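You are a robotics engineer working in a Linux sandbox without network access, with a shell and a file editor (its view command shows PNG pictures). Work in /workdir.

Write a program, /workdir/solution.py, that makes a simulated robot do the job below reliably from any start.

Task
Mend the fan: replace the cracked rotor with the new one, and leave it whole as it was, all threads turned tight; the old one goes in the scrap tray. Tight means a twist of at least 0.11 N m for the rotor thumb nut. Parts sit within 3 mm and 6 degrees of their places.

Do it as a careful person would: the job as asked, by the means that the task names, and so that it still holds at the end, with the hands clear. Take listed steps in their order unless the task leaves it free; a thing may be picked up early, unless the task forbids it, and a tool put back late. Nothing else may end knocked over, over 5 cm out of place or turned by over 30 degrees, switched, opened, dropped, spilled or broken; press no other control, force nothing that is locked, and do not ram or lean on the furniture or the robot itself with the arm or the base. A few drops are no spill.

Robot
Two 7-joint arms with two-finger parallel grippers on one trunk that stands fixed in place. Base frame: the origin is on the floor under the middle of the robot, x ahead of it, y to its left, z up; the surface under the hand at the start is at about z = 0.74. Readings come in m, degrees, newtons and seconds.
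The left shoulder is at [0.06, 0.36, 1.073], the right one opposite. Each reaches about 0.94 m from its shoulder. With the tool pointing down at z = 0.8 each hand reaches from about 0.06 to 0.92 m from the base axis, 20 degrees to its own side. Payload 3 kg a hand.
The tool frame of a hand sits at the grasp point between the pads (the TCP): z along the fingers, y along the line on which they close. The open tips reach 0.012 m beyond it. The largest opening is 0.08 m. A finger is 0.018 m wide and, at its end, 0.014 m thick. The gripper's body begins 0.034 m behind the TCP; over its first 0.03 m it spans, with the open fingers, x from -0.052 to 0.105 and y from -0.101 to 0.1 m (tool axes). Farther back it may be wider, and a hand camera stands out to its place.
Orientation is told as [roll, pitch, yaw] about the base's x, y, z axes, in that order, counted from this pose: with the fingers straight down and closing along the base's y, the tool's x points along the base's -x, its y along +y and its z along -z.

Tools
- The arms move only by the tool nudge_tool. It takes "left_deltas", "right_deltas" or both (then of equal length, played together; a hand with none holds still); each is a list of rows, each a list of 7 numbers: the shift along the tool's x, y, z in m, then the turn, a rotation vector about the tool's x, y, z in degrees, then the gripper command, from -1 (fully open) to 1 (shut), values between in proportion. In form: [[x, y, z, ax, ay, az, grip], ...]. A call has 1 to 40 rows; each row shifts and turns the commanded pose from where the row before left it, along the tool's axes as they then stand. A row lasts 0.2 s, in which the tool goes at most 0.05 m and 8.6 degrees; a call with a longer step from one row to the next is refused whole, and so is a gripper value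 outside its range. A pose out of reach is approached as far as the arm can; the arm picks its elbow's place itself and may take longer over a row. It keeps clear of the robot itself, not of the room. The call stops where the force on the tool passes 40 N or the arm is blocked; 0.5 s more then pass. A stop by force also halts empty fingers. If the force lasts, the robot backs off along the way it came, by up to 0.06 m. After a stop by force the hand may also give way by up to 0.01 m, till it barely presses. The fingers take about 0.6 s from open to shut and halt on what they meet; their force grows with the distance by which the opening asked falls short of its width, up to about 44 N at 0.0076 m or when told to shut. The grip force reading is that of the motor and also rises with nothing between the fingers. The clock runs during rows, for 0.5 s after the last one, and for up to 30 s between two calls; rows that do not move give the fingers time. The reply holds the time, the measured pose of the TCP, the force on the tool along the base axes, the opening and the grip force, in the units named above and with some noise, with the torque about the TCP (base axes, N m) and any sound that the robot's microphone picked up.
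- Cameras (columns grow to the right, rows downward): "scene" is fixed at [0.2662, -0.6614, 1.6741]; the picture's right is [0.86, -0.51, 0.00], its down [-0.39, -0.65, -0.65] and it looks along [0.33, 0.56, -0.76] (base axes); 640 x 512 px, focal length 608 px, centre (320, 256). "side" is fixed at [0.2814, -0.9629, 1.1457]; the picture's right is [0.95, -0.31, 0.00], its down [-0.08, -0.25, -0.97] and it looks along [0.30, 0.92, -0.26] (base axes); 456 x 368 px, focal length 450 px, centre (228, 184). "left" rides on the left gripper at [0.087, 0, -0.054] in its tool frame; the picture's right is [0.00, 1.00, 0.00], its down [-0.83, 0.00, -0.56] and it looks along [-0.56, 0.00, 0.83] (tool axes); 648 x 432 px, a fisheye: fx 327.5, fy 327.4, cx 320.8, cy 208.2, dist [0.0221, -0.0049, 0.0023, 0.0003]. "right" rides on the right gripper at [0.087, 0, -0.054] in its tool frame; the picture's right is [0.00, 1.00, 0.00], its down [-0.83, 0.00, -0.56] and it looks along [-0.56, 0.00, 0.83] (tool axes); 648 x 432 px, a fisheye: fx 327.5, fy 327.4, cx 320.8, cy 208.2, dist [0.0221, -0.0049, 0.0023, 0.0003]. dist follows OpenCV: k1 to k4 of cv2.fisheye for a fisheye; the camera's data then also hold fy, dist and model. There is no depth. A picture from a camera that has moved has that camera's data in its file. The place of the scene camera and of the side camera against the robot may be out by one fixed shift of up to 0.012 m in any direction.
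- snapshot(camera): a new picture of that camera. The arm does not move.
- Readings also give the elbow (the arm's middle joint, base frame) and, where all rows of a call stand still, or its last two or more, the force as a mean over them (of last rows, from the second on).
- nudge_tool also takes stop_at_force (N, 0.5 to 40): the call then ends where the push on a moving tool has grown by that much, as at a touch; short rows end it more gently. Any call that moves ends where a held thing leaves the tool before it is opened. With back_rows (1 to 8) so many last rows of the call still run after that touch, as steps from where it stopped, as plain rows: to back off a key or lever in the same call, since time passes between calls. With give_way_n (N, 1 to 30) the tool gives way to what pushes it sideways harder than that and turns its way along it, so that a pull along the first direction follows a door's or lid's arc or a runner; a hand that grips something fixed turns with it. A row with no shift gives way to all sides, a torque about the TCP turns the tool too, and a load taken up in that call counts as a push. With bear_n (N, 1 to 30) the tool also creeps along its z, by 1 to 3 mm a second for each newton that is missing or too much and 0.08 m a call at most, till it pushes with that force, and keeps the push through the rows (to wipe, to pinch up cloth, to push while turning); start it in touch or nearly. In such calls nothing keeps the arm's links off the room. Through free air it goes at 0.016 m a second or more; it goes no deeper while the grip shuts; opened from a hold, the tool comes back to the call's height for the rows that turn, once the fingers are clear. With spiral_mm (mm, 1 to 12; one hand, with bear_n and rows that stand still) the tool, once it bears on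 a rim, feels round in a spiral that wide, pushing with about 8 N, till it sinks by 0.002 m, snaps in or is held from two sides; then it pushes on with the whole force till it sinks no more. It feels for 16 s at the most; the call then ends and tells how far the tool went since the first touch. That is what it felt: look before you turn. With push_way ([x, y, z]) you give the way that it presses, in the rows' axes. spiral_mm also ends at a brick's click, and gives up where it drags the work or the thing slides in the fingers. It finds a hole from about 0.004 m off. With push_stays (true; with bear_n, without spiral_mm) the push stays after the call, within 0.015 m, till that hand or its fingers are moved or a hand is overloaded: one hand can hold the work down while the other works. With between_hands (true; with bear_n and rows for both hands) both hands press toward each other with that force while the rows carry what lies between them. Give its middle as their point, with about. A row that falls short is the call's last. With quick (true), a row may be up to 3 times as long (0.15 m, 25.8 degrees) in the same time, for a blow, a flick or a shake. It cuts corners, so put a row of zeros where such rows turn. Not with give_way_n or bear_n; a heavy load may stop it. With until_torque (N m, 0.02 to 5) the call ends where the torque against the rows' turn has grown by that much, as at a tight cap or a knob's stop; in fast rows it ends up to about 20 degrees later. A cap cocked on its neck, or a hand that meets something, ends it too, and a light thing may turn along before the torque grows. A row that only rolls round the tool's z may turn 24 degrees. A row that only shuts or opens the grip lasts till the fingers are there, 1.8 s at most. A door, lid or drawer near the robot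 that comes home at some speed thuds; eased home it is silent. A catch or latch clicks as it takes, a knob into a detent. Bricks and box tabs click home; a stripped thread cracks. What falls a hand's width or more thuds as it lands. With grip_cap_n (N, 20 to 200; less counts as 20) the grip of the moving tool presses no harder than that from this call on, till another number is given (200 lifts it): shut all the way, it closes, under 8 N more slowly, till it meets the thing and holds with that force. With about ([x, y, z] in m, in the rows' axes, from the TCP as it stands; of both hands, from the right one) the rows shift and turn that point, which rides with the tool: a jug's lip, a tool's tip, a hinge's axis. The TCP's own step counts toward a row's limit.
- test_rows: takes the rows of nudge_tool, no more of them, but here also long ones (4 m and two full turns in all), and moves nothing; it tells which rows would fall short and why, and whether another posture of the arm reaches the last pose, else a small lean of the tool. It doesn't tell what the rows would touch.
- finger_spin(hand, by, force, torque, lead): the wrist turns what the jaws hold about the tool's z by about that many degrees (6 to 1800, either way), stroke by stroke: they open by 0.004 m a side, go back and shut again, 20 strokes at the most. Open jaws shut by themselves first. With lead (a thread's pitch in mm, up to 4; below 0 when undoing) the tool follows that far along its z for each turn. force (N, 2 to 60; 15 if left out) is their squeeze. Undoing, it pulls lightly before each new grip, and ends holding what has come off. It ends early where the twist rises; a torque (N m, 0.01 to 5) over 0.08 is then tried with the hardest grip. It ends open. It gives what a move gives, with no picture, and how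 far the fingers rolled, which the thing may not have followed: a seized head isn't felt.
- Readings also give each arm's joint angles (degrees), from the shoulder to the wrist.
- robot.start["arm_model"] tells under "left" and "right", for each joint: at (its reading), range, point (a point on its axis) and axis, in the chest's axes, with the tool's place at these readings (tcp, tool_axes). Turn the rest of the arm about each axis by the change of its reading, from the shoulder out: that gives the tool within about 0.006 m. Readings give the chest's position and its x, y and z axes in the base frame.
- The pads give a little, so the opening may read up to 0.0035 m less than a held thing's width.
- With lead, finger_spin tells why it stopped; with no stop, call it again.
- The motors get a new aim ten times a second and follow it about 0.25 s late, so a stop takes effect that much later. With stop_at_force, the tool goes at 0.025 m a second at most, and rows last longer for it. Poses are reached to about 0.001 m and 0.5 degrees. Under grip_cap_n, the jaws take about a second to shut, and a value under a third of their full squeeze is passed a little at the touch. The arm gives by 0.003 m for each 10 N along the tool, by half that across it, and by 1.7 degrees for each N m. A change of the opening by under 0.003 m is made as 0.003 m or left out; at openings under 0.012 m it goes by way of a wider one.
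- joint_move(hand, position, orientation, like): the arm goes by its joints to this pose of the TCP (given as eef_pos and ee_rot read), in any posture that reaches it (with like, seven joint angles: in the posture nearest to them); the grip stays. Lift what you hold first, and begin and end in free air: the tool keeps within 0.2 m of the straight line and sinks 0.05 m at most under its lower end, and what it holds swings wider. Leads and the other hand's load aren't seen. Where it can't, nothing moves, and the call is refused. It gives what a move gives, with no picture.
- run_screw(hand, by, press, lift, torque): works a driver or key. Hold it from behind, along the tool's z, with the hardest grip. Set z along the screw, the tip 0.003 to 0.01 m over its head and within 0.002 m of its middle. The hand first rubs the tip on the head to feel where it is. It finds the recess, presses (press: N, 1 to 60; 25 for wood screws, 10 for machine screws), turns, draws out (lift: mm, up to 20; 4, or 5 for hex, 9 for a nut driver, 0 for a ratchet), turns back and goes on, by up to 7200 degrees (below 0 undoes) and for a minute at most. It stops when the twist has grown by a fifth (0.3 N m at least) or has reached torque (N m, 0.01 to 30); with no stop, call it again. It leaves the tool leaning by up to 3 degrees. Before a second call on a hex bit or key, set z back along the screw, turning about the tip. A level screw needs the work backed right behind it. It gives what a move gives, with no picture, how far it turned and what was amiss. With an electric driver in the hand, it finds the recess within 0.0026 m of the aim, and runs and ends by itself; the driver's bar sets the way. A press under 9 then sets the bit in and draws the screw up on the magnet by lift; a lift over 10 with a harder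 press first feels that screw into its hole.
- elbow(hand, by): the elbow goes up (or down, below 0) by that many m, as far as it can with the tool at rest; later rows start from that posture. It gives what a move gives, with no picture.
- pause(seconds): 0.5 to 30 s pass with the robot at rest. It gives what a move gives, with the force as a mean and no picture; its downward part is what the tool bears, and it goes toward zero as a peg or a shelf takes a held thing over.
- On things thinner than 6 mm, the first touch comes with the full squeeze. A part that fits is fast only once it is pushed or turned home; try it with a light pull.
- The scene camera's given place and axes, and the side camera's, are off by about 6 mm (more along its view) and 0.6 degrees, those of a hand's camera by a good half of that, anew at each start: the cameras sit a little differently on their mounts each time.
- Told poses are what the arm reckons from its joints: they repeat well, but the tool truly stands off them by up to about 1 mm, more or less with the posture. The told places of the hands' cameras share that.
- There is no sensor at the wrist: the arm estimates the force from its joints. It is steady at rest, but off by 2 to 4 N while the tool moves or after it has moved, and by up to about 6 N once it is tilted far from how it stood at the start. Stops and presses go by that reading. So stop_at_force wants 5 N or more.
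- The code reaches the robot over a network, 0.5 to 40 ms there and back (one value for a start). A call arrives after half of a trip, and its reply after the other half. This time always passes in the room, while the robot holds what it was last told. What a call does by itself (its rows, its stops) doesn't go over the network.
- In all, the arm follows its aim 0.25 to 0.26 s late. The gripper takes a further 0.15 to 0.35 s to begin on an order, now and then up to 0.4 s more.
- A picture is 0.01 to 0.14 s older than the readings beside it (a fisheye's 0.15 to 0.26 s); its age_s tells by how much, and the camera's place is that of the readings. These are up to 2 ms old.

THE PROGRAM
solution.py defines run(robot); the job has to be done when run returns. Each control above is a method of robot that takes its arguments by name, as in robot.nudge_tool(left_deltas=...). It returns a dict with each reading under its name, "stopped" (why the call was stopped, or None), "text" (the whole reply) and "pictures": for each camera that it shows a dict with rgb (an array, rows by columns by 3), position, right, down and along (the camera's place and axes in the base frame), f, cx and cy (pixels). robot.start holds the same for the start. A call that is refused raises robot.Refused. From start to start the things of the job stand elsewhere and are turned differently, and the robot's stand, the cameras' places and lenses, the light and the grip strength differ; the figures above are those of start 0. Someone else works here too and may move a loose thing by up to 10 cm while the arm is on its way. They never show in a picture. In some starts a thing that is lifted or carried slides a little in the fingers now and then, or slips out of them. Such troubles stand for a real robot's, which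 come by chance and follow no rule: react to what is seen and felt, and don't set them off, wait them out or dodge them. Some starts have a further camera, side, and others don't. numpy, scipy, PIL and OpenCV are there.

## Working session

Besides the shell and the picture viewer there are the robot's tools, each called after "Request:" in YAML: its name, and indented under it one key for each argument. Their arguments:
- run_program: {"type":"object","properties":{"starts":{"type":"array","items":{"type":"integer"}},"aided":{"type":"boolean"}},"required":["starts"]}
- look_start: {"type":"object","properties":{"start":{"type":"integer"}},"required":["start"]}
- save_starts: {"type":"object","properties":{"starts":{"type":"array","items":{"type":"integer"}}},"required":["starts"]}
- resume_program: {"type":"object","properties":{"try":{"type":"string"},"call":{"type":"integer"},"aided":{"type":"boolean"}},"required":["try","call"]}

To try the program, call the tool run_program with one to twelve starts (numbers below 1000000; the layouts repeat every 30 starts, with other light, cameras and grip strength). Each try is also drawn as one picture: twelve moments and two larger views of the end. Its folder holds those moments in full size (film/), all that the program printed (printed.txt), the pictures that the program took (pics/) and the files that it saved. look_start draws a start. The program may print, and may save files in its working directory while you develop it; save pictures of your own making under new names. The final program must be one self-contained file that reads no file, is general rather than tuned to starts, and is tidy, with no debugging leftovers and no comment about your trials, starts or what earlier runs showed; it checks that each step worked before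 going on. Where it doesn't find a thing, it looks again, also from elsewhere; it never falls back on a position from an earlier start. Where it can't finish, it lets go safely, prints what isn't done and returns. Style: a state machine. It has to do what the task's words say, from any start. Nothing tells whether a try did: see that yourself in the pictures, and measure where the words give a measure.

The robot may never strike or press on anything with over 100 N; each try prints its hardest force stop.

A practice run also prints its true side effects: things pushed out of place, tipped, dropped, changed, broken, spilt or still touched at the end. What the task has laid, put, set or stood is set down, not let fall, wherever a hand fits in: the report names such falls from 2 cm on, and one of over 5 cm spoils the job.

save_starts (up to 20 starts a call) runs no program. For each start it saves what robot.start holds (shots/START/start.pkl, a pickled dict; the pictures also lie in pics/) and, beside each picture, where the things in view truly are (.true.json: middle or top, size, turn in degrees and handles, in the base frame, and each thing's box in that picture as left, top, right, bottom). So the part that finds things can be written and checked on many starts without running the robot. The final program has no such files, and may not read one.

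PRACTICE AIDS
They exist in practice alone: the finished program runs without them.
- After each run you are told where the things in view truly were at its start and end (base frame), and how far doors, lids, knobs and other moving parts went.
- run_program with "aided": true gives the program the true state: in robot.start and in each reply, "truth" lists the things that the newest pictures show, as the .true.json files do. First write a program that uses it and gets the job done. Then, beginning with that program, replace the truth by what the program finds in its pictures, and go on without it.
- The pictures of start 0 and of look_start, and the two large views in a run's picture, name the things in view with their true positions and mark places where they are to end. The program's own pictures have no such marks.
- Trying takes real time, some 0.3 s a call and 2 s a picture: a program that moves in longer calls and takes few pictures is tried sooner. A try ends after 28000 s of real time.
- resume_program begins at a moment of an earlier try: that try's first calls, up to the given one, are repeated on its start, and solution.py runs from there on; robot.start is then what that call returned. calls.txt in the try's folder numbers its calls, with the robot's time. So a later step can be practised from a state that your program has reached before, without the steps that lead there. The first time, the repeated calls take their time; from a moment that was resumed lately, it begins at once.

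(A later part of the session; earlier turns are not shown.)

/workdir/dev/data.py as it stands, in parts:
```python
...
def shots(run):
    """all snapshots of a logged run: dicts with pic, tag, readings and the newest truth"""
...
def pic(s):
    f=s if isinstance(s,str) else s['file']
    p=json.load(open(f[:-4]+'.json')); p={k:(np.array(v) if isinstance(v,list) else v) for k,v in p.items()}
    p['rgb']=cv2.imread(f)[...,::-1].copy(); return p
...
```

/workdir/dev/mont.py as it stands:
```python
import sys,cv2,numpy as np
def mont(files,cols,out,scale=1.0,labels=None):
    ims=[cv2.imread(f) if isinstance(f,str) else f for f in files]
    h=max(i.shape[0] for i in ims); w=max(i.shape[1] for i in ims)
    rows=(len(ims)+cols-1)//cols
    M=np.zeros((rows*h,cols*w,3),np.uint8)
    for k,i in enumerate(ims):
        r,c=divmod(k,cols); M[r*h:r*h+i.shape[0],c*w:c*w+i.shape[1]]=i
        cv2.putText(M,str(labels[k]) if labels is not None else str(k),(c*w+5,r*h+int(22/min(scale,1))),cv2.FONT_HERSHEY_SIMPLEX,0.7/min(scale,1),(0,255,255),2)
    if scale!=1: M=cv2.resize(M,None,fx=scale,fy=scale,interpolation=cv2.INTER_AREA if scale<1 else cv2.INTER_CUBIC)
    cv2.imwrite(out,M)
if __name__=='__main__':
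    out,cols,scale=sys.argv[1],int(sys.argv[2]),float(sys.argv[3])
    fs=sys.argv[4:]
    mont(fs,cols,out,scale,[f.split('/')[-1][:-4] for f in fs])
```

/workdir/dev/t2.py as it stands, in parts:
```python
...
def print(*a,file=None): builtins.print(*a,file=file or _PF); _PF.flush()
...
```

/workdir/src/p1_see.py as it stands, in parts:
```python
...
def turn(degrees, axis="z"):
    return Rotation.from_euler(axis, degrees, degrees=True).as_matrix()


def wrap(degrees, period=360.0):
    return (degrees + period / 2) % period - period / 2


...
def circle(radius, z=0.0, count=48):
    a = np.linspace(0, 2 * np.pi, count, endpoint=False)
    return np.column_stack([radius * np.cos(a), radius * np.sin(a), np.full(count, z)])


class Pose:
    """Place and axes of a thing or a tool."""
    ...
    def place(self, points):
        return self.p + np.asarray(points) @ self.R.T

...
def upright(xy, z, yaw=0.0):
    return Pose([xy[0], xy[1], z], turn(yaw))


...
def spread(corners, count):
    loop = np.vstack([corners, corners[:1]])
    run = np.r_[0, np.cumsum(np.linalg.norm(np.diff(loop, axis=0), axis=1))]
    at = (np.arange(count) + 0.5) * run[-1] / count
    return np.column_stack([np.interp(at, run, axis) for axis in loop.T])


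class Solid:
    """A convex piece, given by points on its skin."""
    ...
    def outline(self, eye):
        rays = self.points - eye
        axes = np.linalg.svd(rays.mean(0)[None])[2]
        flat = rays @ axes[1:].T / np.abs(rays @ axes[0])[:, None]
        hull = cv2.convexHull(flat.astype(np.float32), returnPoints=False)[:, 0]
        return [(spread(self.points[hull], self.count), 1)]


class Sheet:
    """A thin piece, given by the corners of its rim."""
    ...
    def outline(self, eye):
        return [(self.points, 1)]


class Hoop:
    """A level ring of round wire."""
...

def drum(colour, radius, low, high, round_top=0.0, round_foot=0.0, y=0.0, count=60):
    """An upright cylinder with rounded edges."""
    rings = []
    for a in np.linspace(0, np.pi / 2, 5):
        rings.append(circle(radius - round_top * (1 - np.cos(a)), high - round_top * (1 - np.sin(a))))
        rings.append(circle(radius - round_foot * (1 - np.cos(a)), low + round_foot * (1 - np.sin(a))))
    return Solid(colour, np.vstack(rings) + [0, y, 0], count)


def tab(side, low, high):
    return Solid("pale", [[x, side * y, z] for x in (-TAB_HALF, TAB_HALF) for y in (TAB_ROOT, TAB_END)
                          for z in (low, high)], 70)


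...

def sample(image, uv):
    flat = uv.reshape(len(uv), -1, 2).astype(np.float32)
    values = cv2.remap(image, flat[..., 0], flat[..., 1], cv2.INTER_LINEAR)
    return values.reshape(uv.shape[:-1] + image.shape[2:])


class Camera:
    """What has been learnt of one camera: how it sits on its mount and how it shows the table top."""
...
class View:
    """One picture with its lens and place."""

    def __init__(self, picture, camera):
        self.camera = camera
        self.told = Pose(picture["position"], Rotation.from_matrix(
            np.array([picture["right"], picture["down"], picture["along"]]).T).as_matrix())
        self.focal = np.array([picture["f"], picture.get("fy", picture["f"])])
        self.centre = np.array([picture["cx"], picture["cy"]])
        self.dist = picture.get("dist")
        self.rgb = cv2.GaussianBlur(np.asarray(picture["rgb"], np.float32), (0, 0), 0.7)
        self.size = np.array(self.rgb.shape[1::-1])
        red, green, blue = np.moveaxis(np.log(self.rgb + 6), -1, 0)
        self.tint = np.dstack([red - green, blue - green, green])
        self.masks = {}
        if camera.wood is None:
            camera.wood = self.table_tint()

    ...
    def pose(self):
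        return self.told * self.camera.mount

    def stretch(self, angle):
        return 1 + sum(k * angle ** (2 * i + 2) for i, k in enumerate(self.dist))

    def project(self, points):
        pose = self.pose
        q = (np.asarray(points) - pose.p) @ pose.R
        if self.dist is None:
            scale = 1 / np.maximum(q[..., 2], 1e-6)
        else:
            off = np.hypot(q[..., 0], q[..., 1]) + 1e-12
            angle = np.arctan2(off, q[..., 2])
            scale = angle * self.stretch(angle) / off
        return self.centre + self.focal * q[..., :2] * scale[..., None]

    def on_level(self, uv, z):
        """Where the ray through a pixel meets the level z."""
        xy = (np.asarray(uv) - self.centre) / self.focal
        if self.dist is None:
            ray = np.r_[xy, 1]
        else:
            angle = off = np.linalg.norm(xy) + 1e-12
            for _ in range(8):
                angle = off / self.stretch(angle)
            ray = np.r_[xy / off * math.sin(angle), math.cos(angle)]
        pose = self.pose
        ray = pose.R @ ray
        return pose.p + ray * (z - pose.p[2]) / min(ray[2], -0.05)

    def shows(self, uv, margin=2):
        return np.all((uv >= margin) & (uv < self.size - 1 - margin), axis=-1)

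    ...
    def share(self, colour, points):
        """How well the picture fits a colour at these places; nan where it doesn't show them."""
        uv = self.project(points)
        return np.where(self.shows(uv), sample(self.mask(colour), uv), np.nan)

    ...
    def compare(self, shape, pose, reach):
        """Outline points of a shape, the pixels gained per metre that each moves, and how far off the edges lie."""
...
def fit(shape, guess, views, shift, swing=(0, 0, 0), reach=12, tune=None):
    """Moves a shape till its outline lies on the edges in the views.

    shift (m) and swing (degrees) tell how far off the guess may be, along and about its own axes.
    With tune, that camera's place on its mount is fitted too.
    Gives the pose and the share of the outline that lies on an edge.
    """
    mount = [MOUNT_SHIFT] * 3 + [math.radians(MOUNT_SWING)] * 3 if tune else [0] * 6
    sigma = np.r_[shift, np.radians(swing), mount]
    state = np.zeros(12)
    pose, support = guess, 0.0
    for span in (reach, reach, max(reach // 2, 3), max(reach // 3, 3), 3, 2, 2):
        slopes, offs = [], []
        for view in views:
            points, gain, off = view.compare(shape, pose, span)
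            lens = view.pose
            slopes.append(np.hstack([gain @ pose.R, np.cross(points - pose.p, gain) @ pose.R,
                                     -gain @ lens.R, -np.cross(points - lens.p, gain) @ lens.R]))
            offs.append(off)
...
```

View /workdir/dev/m.png

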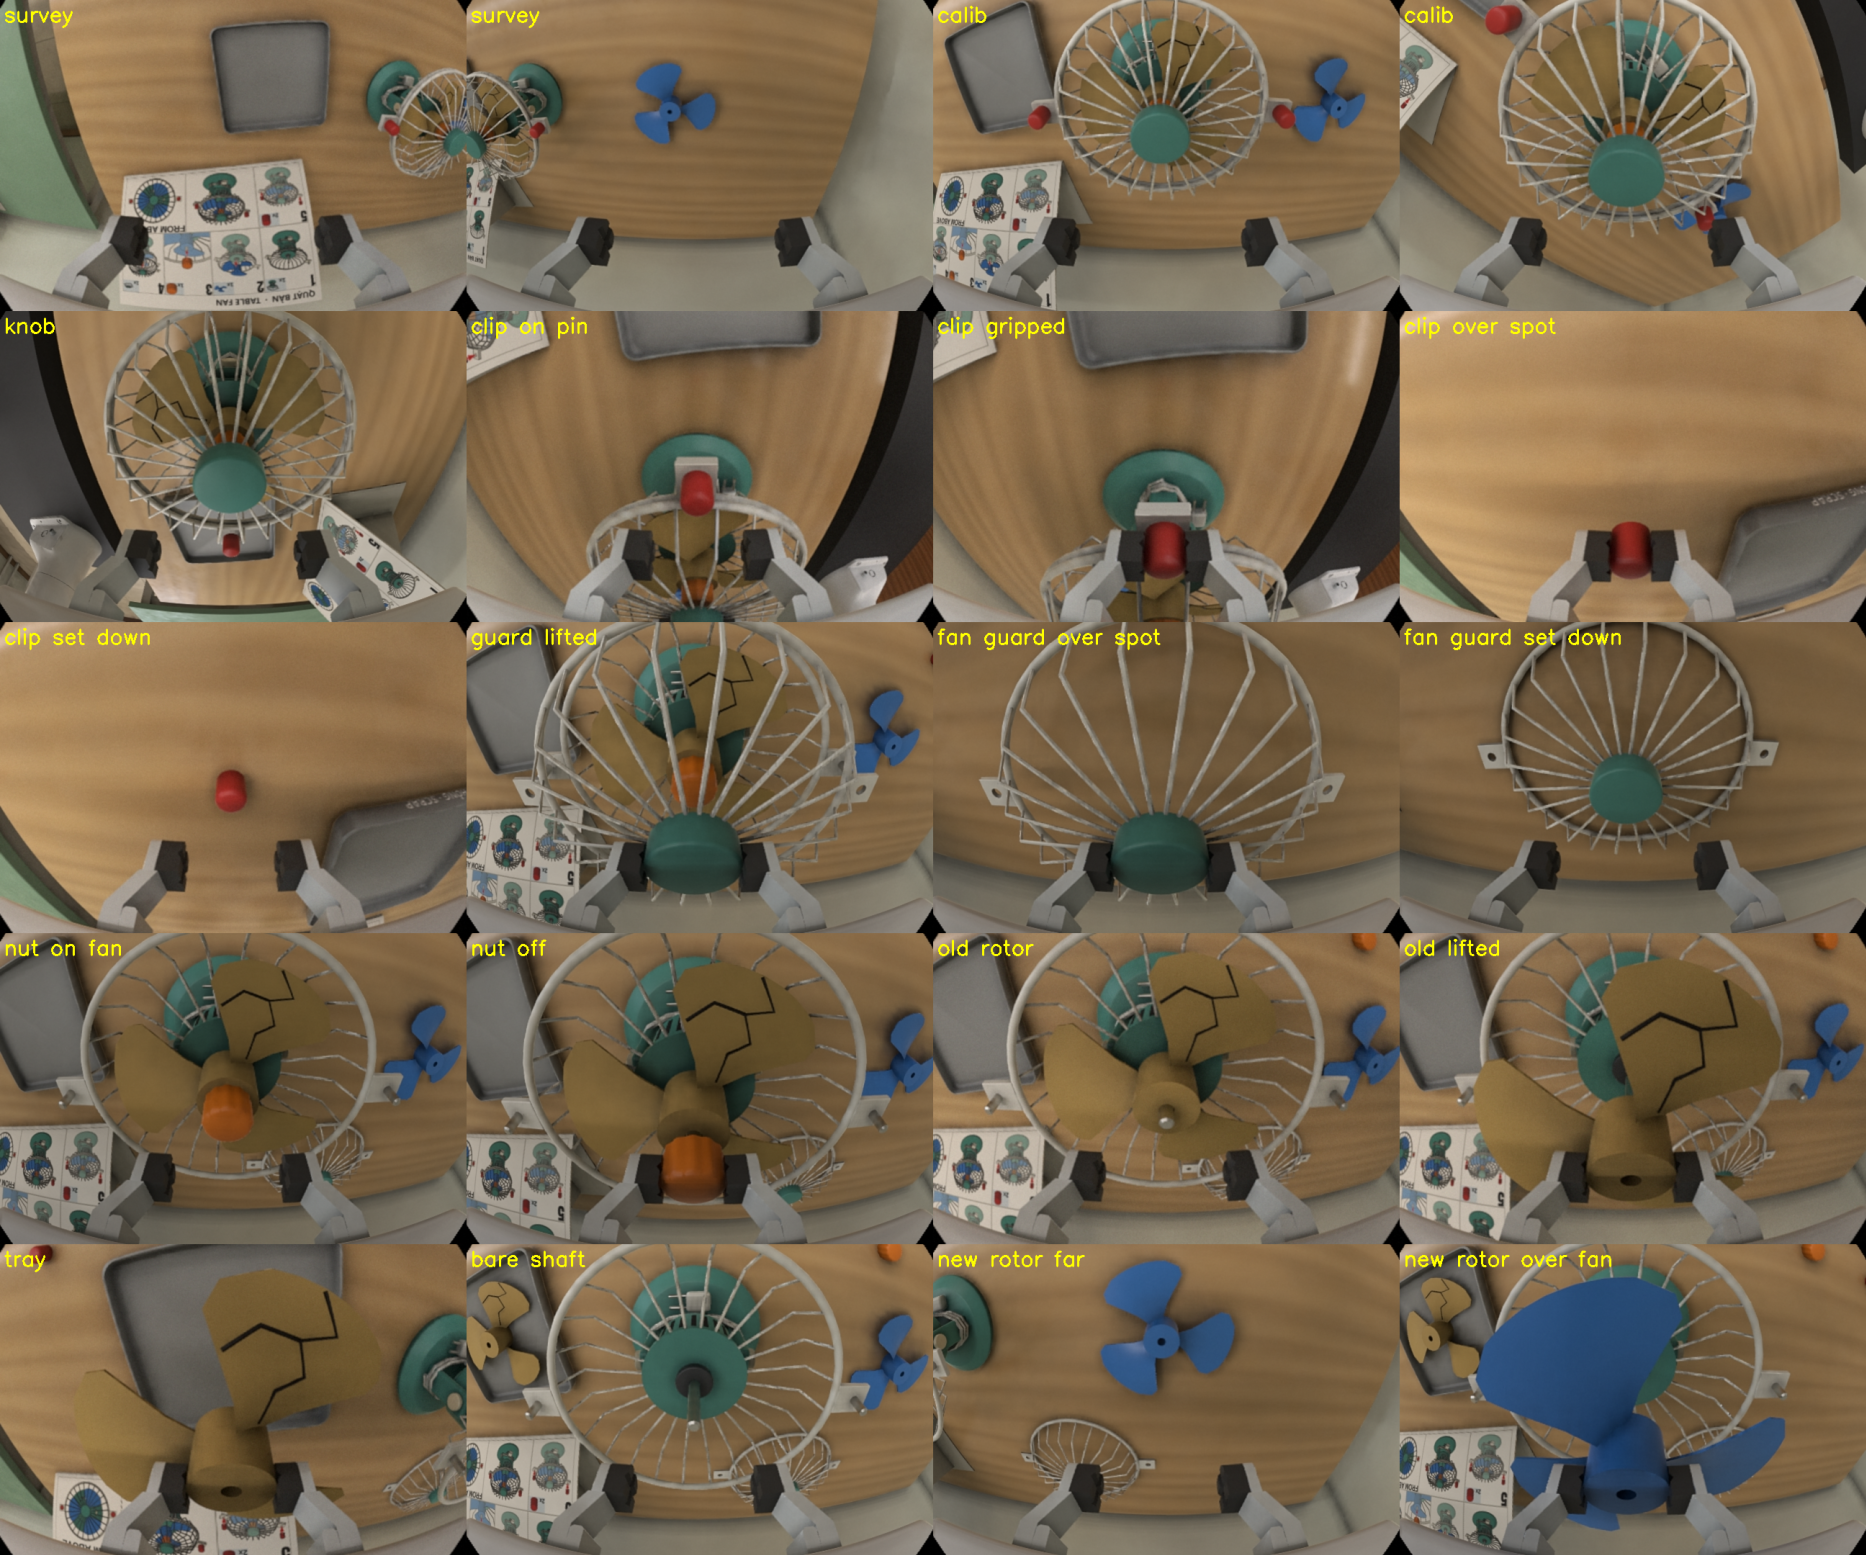

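View /workdir/dev/m2.png

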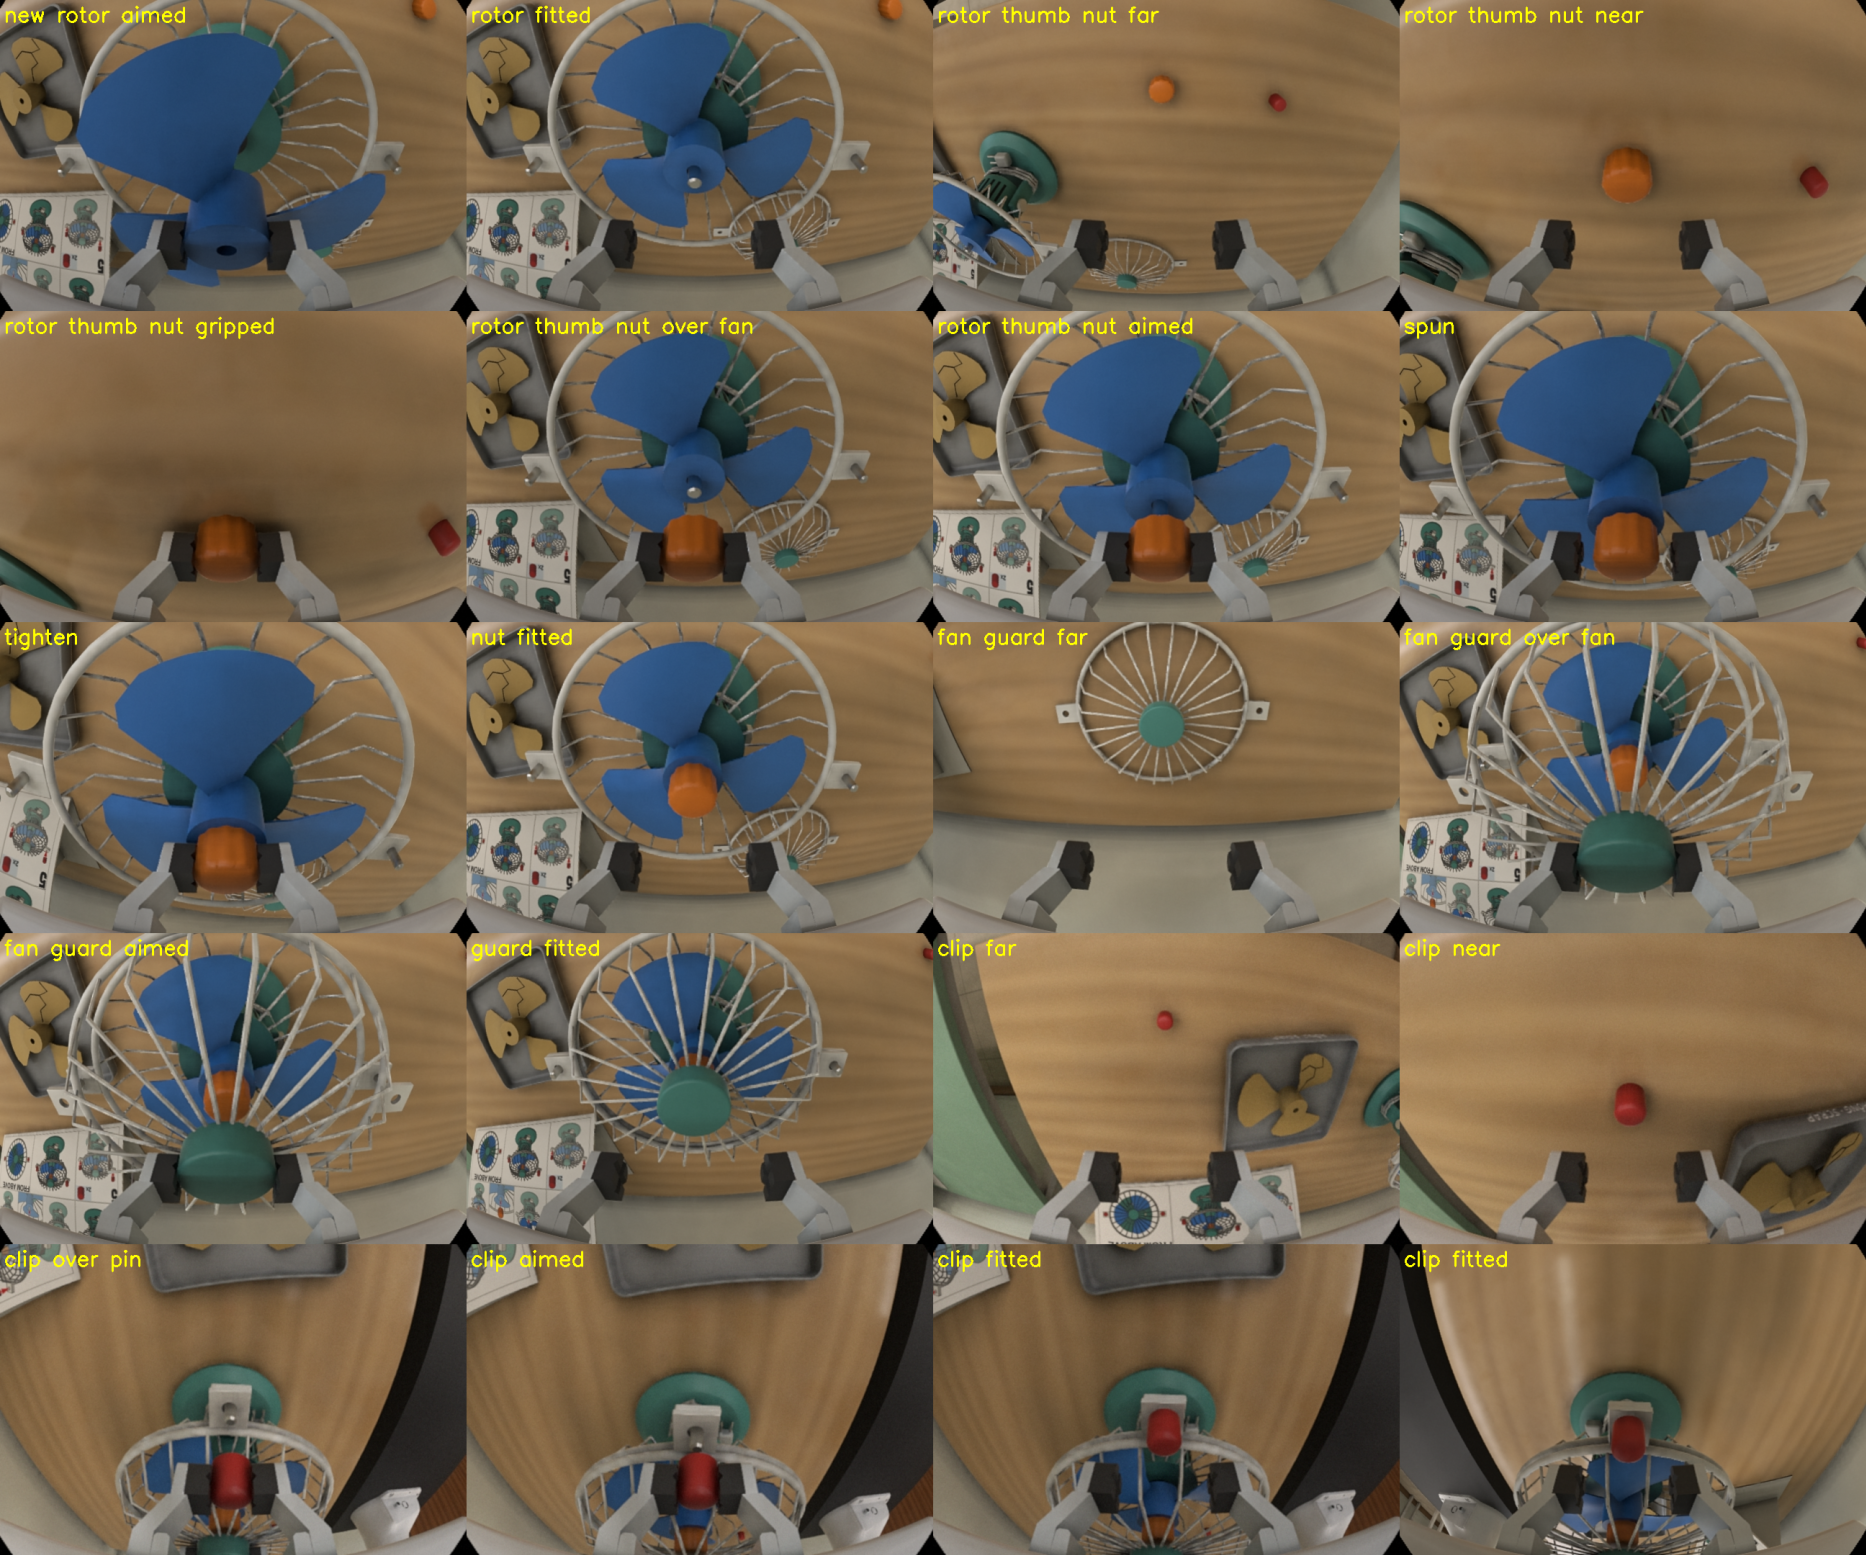

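```bash
cd /workdir; cat > src/p0_head.py <<'EOF'
"""Mends the table fan.

A state machine takes the fan apart (clips, guard, thumb nut, cracked rotor), lays the cracked rotor in the
scrap tray and builds the fan up again with the new one. Every place comes from the hands' cameras: the
outlines of the parts are fitted to the edges in their pictures. Units are m, degrees and newtons.
"""
import copy
import itertools
import math
import re
from dataclasses import dataclass
from enum import Enum, auto
from functools import cached_property

import cv2
import numpy as np
from scipy.spatial.transform import Rotation

TABLE = 0.74
EOF
python - <<'EOF'
import re
s=open('/workdir/src/p1_see.py').read()
s=s.replace('''def tab(side, low, high):
    return Solid("pale", [[x, side * y, z] for x in (-TAB_HALF, TAB_HALF) for y in (TAB_ROOT, TAB_END)
                          for z in (low, high)], 70)
''','''def placed(shape, pose):
    pieces = [copy.copy(piece) for piece in shape]
    for piece in pieces:
        piece.points = pose.place(piece.points)
    return pieces
''')
s=s.replace("def drum(colour, radius, low, high, round_top=0.0, round_foot=0.0, y=0.0, count=60):","def drum(colour, radius, low, high, round_top=0.0, round_foot=0.0, count=60):").replace("np.vstack(rings) + [0, y, 0], count","np.vstack(rings), count")
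s=s.replace('''        if self.dist is None:
            scale = 1 / np.maximum(q[..., 2], 1e-6)
        else:
            off = np.hypot(q[..., 0], q[..., 1]) + 1e-12
            angle = np.arctan2(off, q[..., 2])
            scale = angle * self.stretch(angle) / off
        return self.centre + self.focal * q[..., :2] * scale[..., None]
''','''        off = np.hypot(q[..., 0], q[..., 1]) + 1e-12
        angle = np.arctan2(off, q[..., 2])
        stretch = 1 + sum(k * angle ** (2 * i + 2) for i, k in enumerate(self.dist))
        return self.centre + self.focal * q[..., :2] * (angle * stretch / off)[..., None]
''')
a=s.index("    def stretch(self"); b=s.index("    def project(")
s=s[:a]+s[b:]
a=s.index("    def on_level(self"); b=s.index("    def shows(")
s=s[:a]+s[b:]
s=s.replace('picture.get("fy", picture["f"])','picture["fy"]').replace('picture.get("dist")','picture["dist"]').replace('"""One picture with its lens and place."""','"""One fisheye picture with its lens and place."""')
s=s.replace('''def sample(image''','''MOUNT_SHIFT, MOUNT_SWING = 0.004, 0.4  # how far a camera may sit off its told place
EDGE_WEIGHT = 0.5


def sample(image''').replace('''}


MOUNT_SHIFT''','''}
MOUNT_SHIFT''')
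open('/workdir/src/p1_see.py','w').write(s)
EOF
cp -r dev dev_old 2>/dev/null
cat > src/p2_parts.py <<'EOF'
# ---------------------------------------------------------------- the things of the job

GRAIN = 0.0025  # cell of the plan views in which things are looked for


@dataclass(eq=False)
class Part:
    """A thing of the job. Its own axes start in the middle of its foot."""

    name: str
    shape: list
    blocks: list  # upright cylinders that hold it: x, y, radius, low, high
    period: float = 0.0  # the turn after which it looks the same; 0 if it is round
    least: float = 0.45  # the share of its outline that must show
    grasp: float = 0.0  # height of the TCP over its foot
    width: float = 0.0  # opening of the jaws that hold it
    seat: Pose = None  # its place on the fan
    entry: float = 0.0  # height over the seat at which it meets the shaft or pin
    seated: bool = True
    pose: Pose = None
    hand: object = None

    @property
    def colour(self):
        return self.shape[0].colour

    @cached_property
    def radius(self):
        return max(math.hypot(x, y) + radius for x, y, radius, _, _ in self.blocks)

    @cached_property
    def middle(self):
        """The middle of the pieces that show its colour."""
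        heights = np.concatenate([piece.points[:, 2] for piece in self.shape if piece.colour == self.colour])
        return np.array([0, 0, (heights.min() + heights.max()) / 2])

    @cached_property
    def stencils(self):
        """For each turn, a filter that answers to its plan view."""
        half = round(self.radius / GRAIN) + 8
        stencils = {}
        for yaw in np.arange(0, self.period or 1, 4):
            ink = np.zeros((2 * half + 1, 2 * half + 1), np.float32)
            for piece in placed(self.shape, upright((0, 0), 0, yaw)):
                for loop, sign in piece.outline([0, 0, 10]) if piece.colour == self.colour else []:
                    cv2.fillPoly(ink, [np.round(loop[:, 1::-1] / GRAIN + half).astype(np.int32)], float(sign > 0))
            halo = cv2.dilate(ink, disc(6)) - cv2.dilate(ink, disc(2))
            stencils[yaw] = ink / ink.sum() - halo / halo.sum()
        return stencils


PIN = 0.118  # from the fan's axis
RIM = TABLE + 0.143  # the level on which the guard lies, where the fan's own axes start
TRAY_HALF, TRAY_FLOOR = 0.1, 0.004
KNOB = [drum("green", 0.0217, 0.0395, 0.0575, 0.001, 0.003, count=80)]
BLADE = np.array([[7.8, -17.4, 6.3], [16.6, -30.7, 7.3], [41.7, -56.2, 8.1], [41.5, -66.2, 6.7],
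                  [29.3, -76.9, 4.3], [15.5, -80.9, 2.3], [0, -82.4, 0]]) / 1000


def tab(side, low, high):
    return Solid("pale", [[x, side * y, z] for x in (-0.012, 0.012) for y in (0.103, 0.13) for z in (low, high)], 70)


def make_fan():
    shape = [Hoop("pale", 0.1, -0.0025, 0.003), tab(1, -0.0045, 0), tab(-1, -0.0045, 0)]
    blocks = [(0, 0, 0.076, -0.143, -0.133), (0, 0, 0.045, -0.143, 0.024), (0, 0, 0.104, -0.04, 0.005),
              (0, PIN, 0.017, -0.005, 0.016), (0, -PIN, 0.017, -0.005, 0.016)]
    return Part("fan", shape, blocks, period=180, least=0.25, seated=False)


def make_guard():
    shape = [Hoop("pale", 0.1, 0.0043, 0.003), tab(1, 0, 0.004), tab(-1, 0, 0.004)] + KNOB
    blocks = [(0, 0, 0.104, 0, 0.045), (0, 0, 0.022, 0, 0.058), (0, PIN, 0.017, 0, 0.004), (0, -PIN, 0.017, 0, 0.004)]
    return Part("guard", shape, blocks, period=180, least=0.3, grasp=0.059, width=0.042,
                seat=Pose([0, 0, 0]), entry=0.016)


def make_clip(name, side):
    return Part(name, [drum("red", 0.00873, 0, 0.02, 0.0024, 0.0011)], [(0, 0, 0.012, 0, 0.02)],
                grasp=0.016, width=0.017, seat=Pose([0, side * PIN, 0.004]), entry=0.012)


def make_nut():
    return Part("thumb nut", [drum("orange", 0.0142, 0, 0.0195, 0.003)], [(0, 0, 0.015, 0, 0.02)],
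                grasp=0.016, width=0.027, seat=Pose([0, 0, 0.0115]), entry=0.0115)


def make_rotor(name, colour, seated):
    blade = [Sheet(colour, np.vstack([BLADE, BLADE[-2::-1] * [-1, 1, -1]]) + [0, 0, 0.012])]
    shape = [drum(colour, 0.0192, 0, 0.034)]
    for yaw in (0, 120, 240):
        shape += placed(blade, upright((0, 0), 0, yaw))
    return Part(name, shape, [(0, 0, 0.083, 0, 0.021), (0, 0, 0.02, 0, 0.034)], period=120, least=0.3,
                grasp=0.0355, width=0.037, seat=Pose([0, 0, -0.023]), entry=0.046, seated=seated)


def make_tray():
    corners = np.array([[1, 1, 0], [-1, 1, 0], [-1, -1, 0], [1, -1, 0]])
    skin = [circle(0.012, z) + corner * (half - 0.012) for half, z in ((TRAY_HALF - 0.004, 0), (TRAY_HALF, 0.022))
            for corner in corners]
    wall = [(x, y, 0.006, 0, 0.022) for x, y, _ in spread(corners * (TRAY_HALF - 0.004), 48)]
    return Part("scrap tray", [Solid("grey", np.vstack(skin), 120)], wall + [(0, 0, TRAY_HALF, 0, 0)],
                period=90, least=0.3, seated=False)


# ---------------------------------------------------------------- finding things

def disc(radius):
    return cv2.getStructuringElement(cv2.MORPH_ELLIPSE, (2 * radius + 1, 2 * radius + 1))


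def sightings(view, part, around, within):
    """Rough poses, the likeliest first, at which a picture may show a part standing about a place."""
    span = np.arange(-within - part.radius, within + part.radius, GRAIN)
    x, y = np.meshgrid(span, span, indexing="ij")
    places = np.dstack([x, y, 0 * x]) + around
    plan = np.nan_to_num(view.share(part.colour, places + part.middle)).astype(np.float32)
    scores = np.array([cv2.filter2D(plan, -1, stencil, borderType=cv2.BORDER_CONSTANT)
                       for stencil in part.stencils.values()])
    score = scores.max(0) * (np.hypot(x, y) < within)
    poses = []
    while score.max() > 0.2 and len(poses) < 3:
        cell = np.unravel_index(score.argmax(), score.shape)
        poses.append(Pose(places[cell], turn(list(part.stencils)[scores[:, cell[0], cell[1]].argmax()])))
        score[np.hypot(x - x[cell], y - y[cell]) < 0.03] = 0
    return poses


def fit_resting(part, guess, views, shape=None):
    """Fits a part that can only have slid or turned on what it rests on."""
    up = np.abs(guess.R[2])
    turns = part.period or 45 < guess.tilt < 135
    return fit(shape or part.shape, guess, views, 0.008 * (1 - up), 8 * up * bool(turns))


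def best(fits):
    return max(fits, key=lambda found: found[1], default=(None, 0.0))
EOF
mv src/p2_hand.py src/p3_hand.py
cat > dev/h.py <<'EOF'
from data import *
from mont import mont
for _f in('p0_head','p1_see','p2_parts'): exec(open(f'/workdir/src/{_f}.py').read())
np.set_printoptions(precision=2,suppress=True,linewidth=170)
def draw(view,shape,pose,half=None,s=3,reach=3,at=None):
    im=cv2.resize(np.clip(view.rgb[...,::-1]*1.2,0,255).astype(np.uint8),None,fx=s,fy=s,interpolation=cv2.INTER_CUBIC)
    P,g,off=view.compare(shape,pose,reach); uv=view.project(P)
    for q,o in zip(uv,off): cv2.circle(im,tuple(np.round(np.clip((q+.5)*s-.5,-1e4,1e4)).astype(int).tolist()),1 if s<3 else 2,(0,255,0) if abs(o)<1 else (0,255,255) if np.isfinite(o) else (0,0,255),-1)
    if half:
        c=((uv.min(0)+uv.max(0))/2 if at is None else view.project(at))*s; h=half*s; im=cv2.copyMakeBorder(im,h,h,h,h,0); c=np.clip(c,0,view.size*s).astype(int); im=im[c[1]:c[1]+2*h,c[0]:c[0]+2*h]
    return im
def views(run):
    S=[s for s in shots(run) if s['cam'] in('left','right')]; cams={k:Camera() for k in('left','right')}
    for s in S: s['view']=View(pic(s),cams[s['cam']]); s['hand']=Pose(s['rd'][s['cam']+'_eef_pos'],turn(s['rd'][s['cam']+'_ee_rot'],'xyz'))
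    return S,cams
def tp(t):
    c=np.array(t.get('centre',t.get('top')),float)
    if t['name'].endswith(' rotor'): a=math.radians(t['yaw']); c[:2]-=0.0065*np.array([math.cos(a),math.sin(a)])
    return upright(c,RIM if t['name']=='table fan' else t['foot_top_z'][0],t['yaw']+90)
def mvec(p): return np.r_[p.p*1000,Rotation.from_matrix(p.R).as_rotvec(degrees=True)]
PARTS={'table fan':make_fan(),'fan guard':make_guard(),'guard clip':make_clip('clip',1),'rotor thumb nut':make_nut(),'new rotor':make_rotor('new','blue',False),'cracked rotor':make_rotor('old','tan',True),'tfan scrap':make_tray()}
CLOSED=KNOB+sum([placed(c.shape,c.seat) for c in(make_clip('',1),make_clip('',-1))],[])
def calibrated(run):
    S,cams=views(run)
    for h in('left','right'):
        C=[s for s in S if s['tag']=='calib' and s['cam']==h]
        if len(C)>1: fit(CLOSED,upright(C[0]['T']['fan guard']['centre'],RIM),[s['view'] for s in C[1:]],(0.01,0.01,0),(0,0,5),reach=16,tune=cams[h])
    return S,cams
EOF
cat > dev/f1.py <<'EOF'
from h import *
import sys,time
S,cams=calibrated('018_start17')
for i,s in enumerate(S):
    v=s['view']; out=[]
    for name,part in PARTS.items():
        ts=s['clips'] if name=='guard clip' else [s['T'][name]] if name in s['fresh'] else []
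        for t in ts:
            T=tp(t); uv=v.project(T.place(part.middle))
            if not v.shows(uv,40) or np.linalg.norm(T.p-v.pose.p)>0.55: continue
            t0=time.time()
            c=sightings(v,part,T.p+[0.05,0.04,0],0.12); p,sup=best([fit_resting(part,g,[v]) for g in c])
            if p is None: out.append(f'{name[-5:]} NONE'); continue
            e=(p.p-T.p)*1000; out.append(f'{name[-5:]} {e[0]:.1f},{e[1]:.1f}'+(f',{wrap(p.yaw-T.yaw,part.period):.1f}d' if part.period else '')+f' s{sup:.2f}')
    print(i,s['tag'][:16],'|',' | '.join(out))
EOF
cd dev; time python f1.py
```

```text
Traceback (most recent call last):
  File "/workdir/dev/f1.py", line 9, in <module>
    T=tp(t); uv=v.project(T.place(part.middle))
  File "/workdir/dev/h.py", line 19, in tp
    return upright(c,RIM if t['name']=='table fan' else t['foot_top_z'][0],t['yaw']+90)
                                                        ~^^^^^^^^^^^^^^
KeyError: 'foot_top_z'

real	0m3.423s
user	0m2.724s
sys	0m0.739s
```

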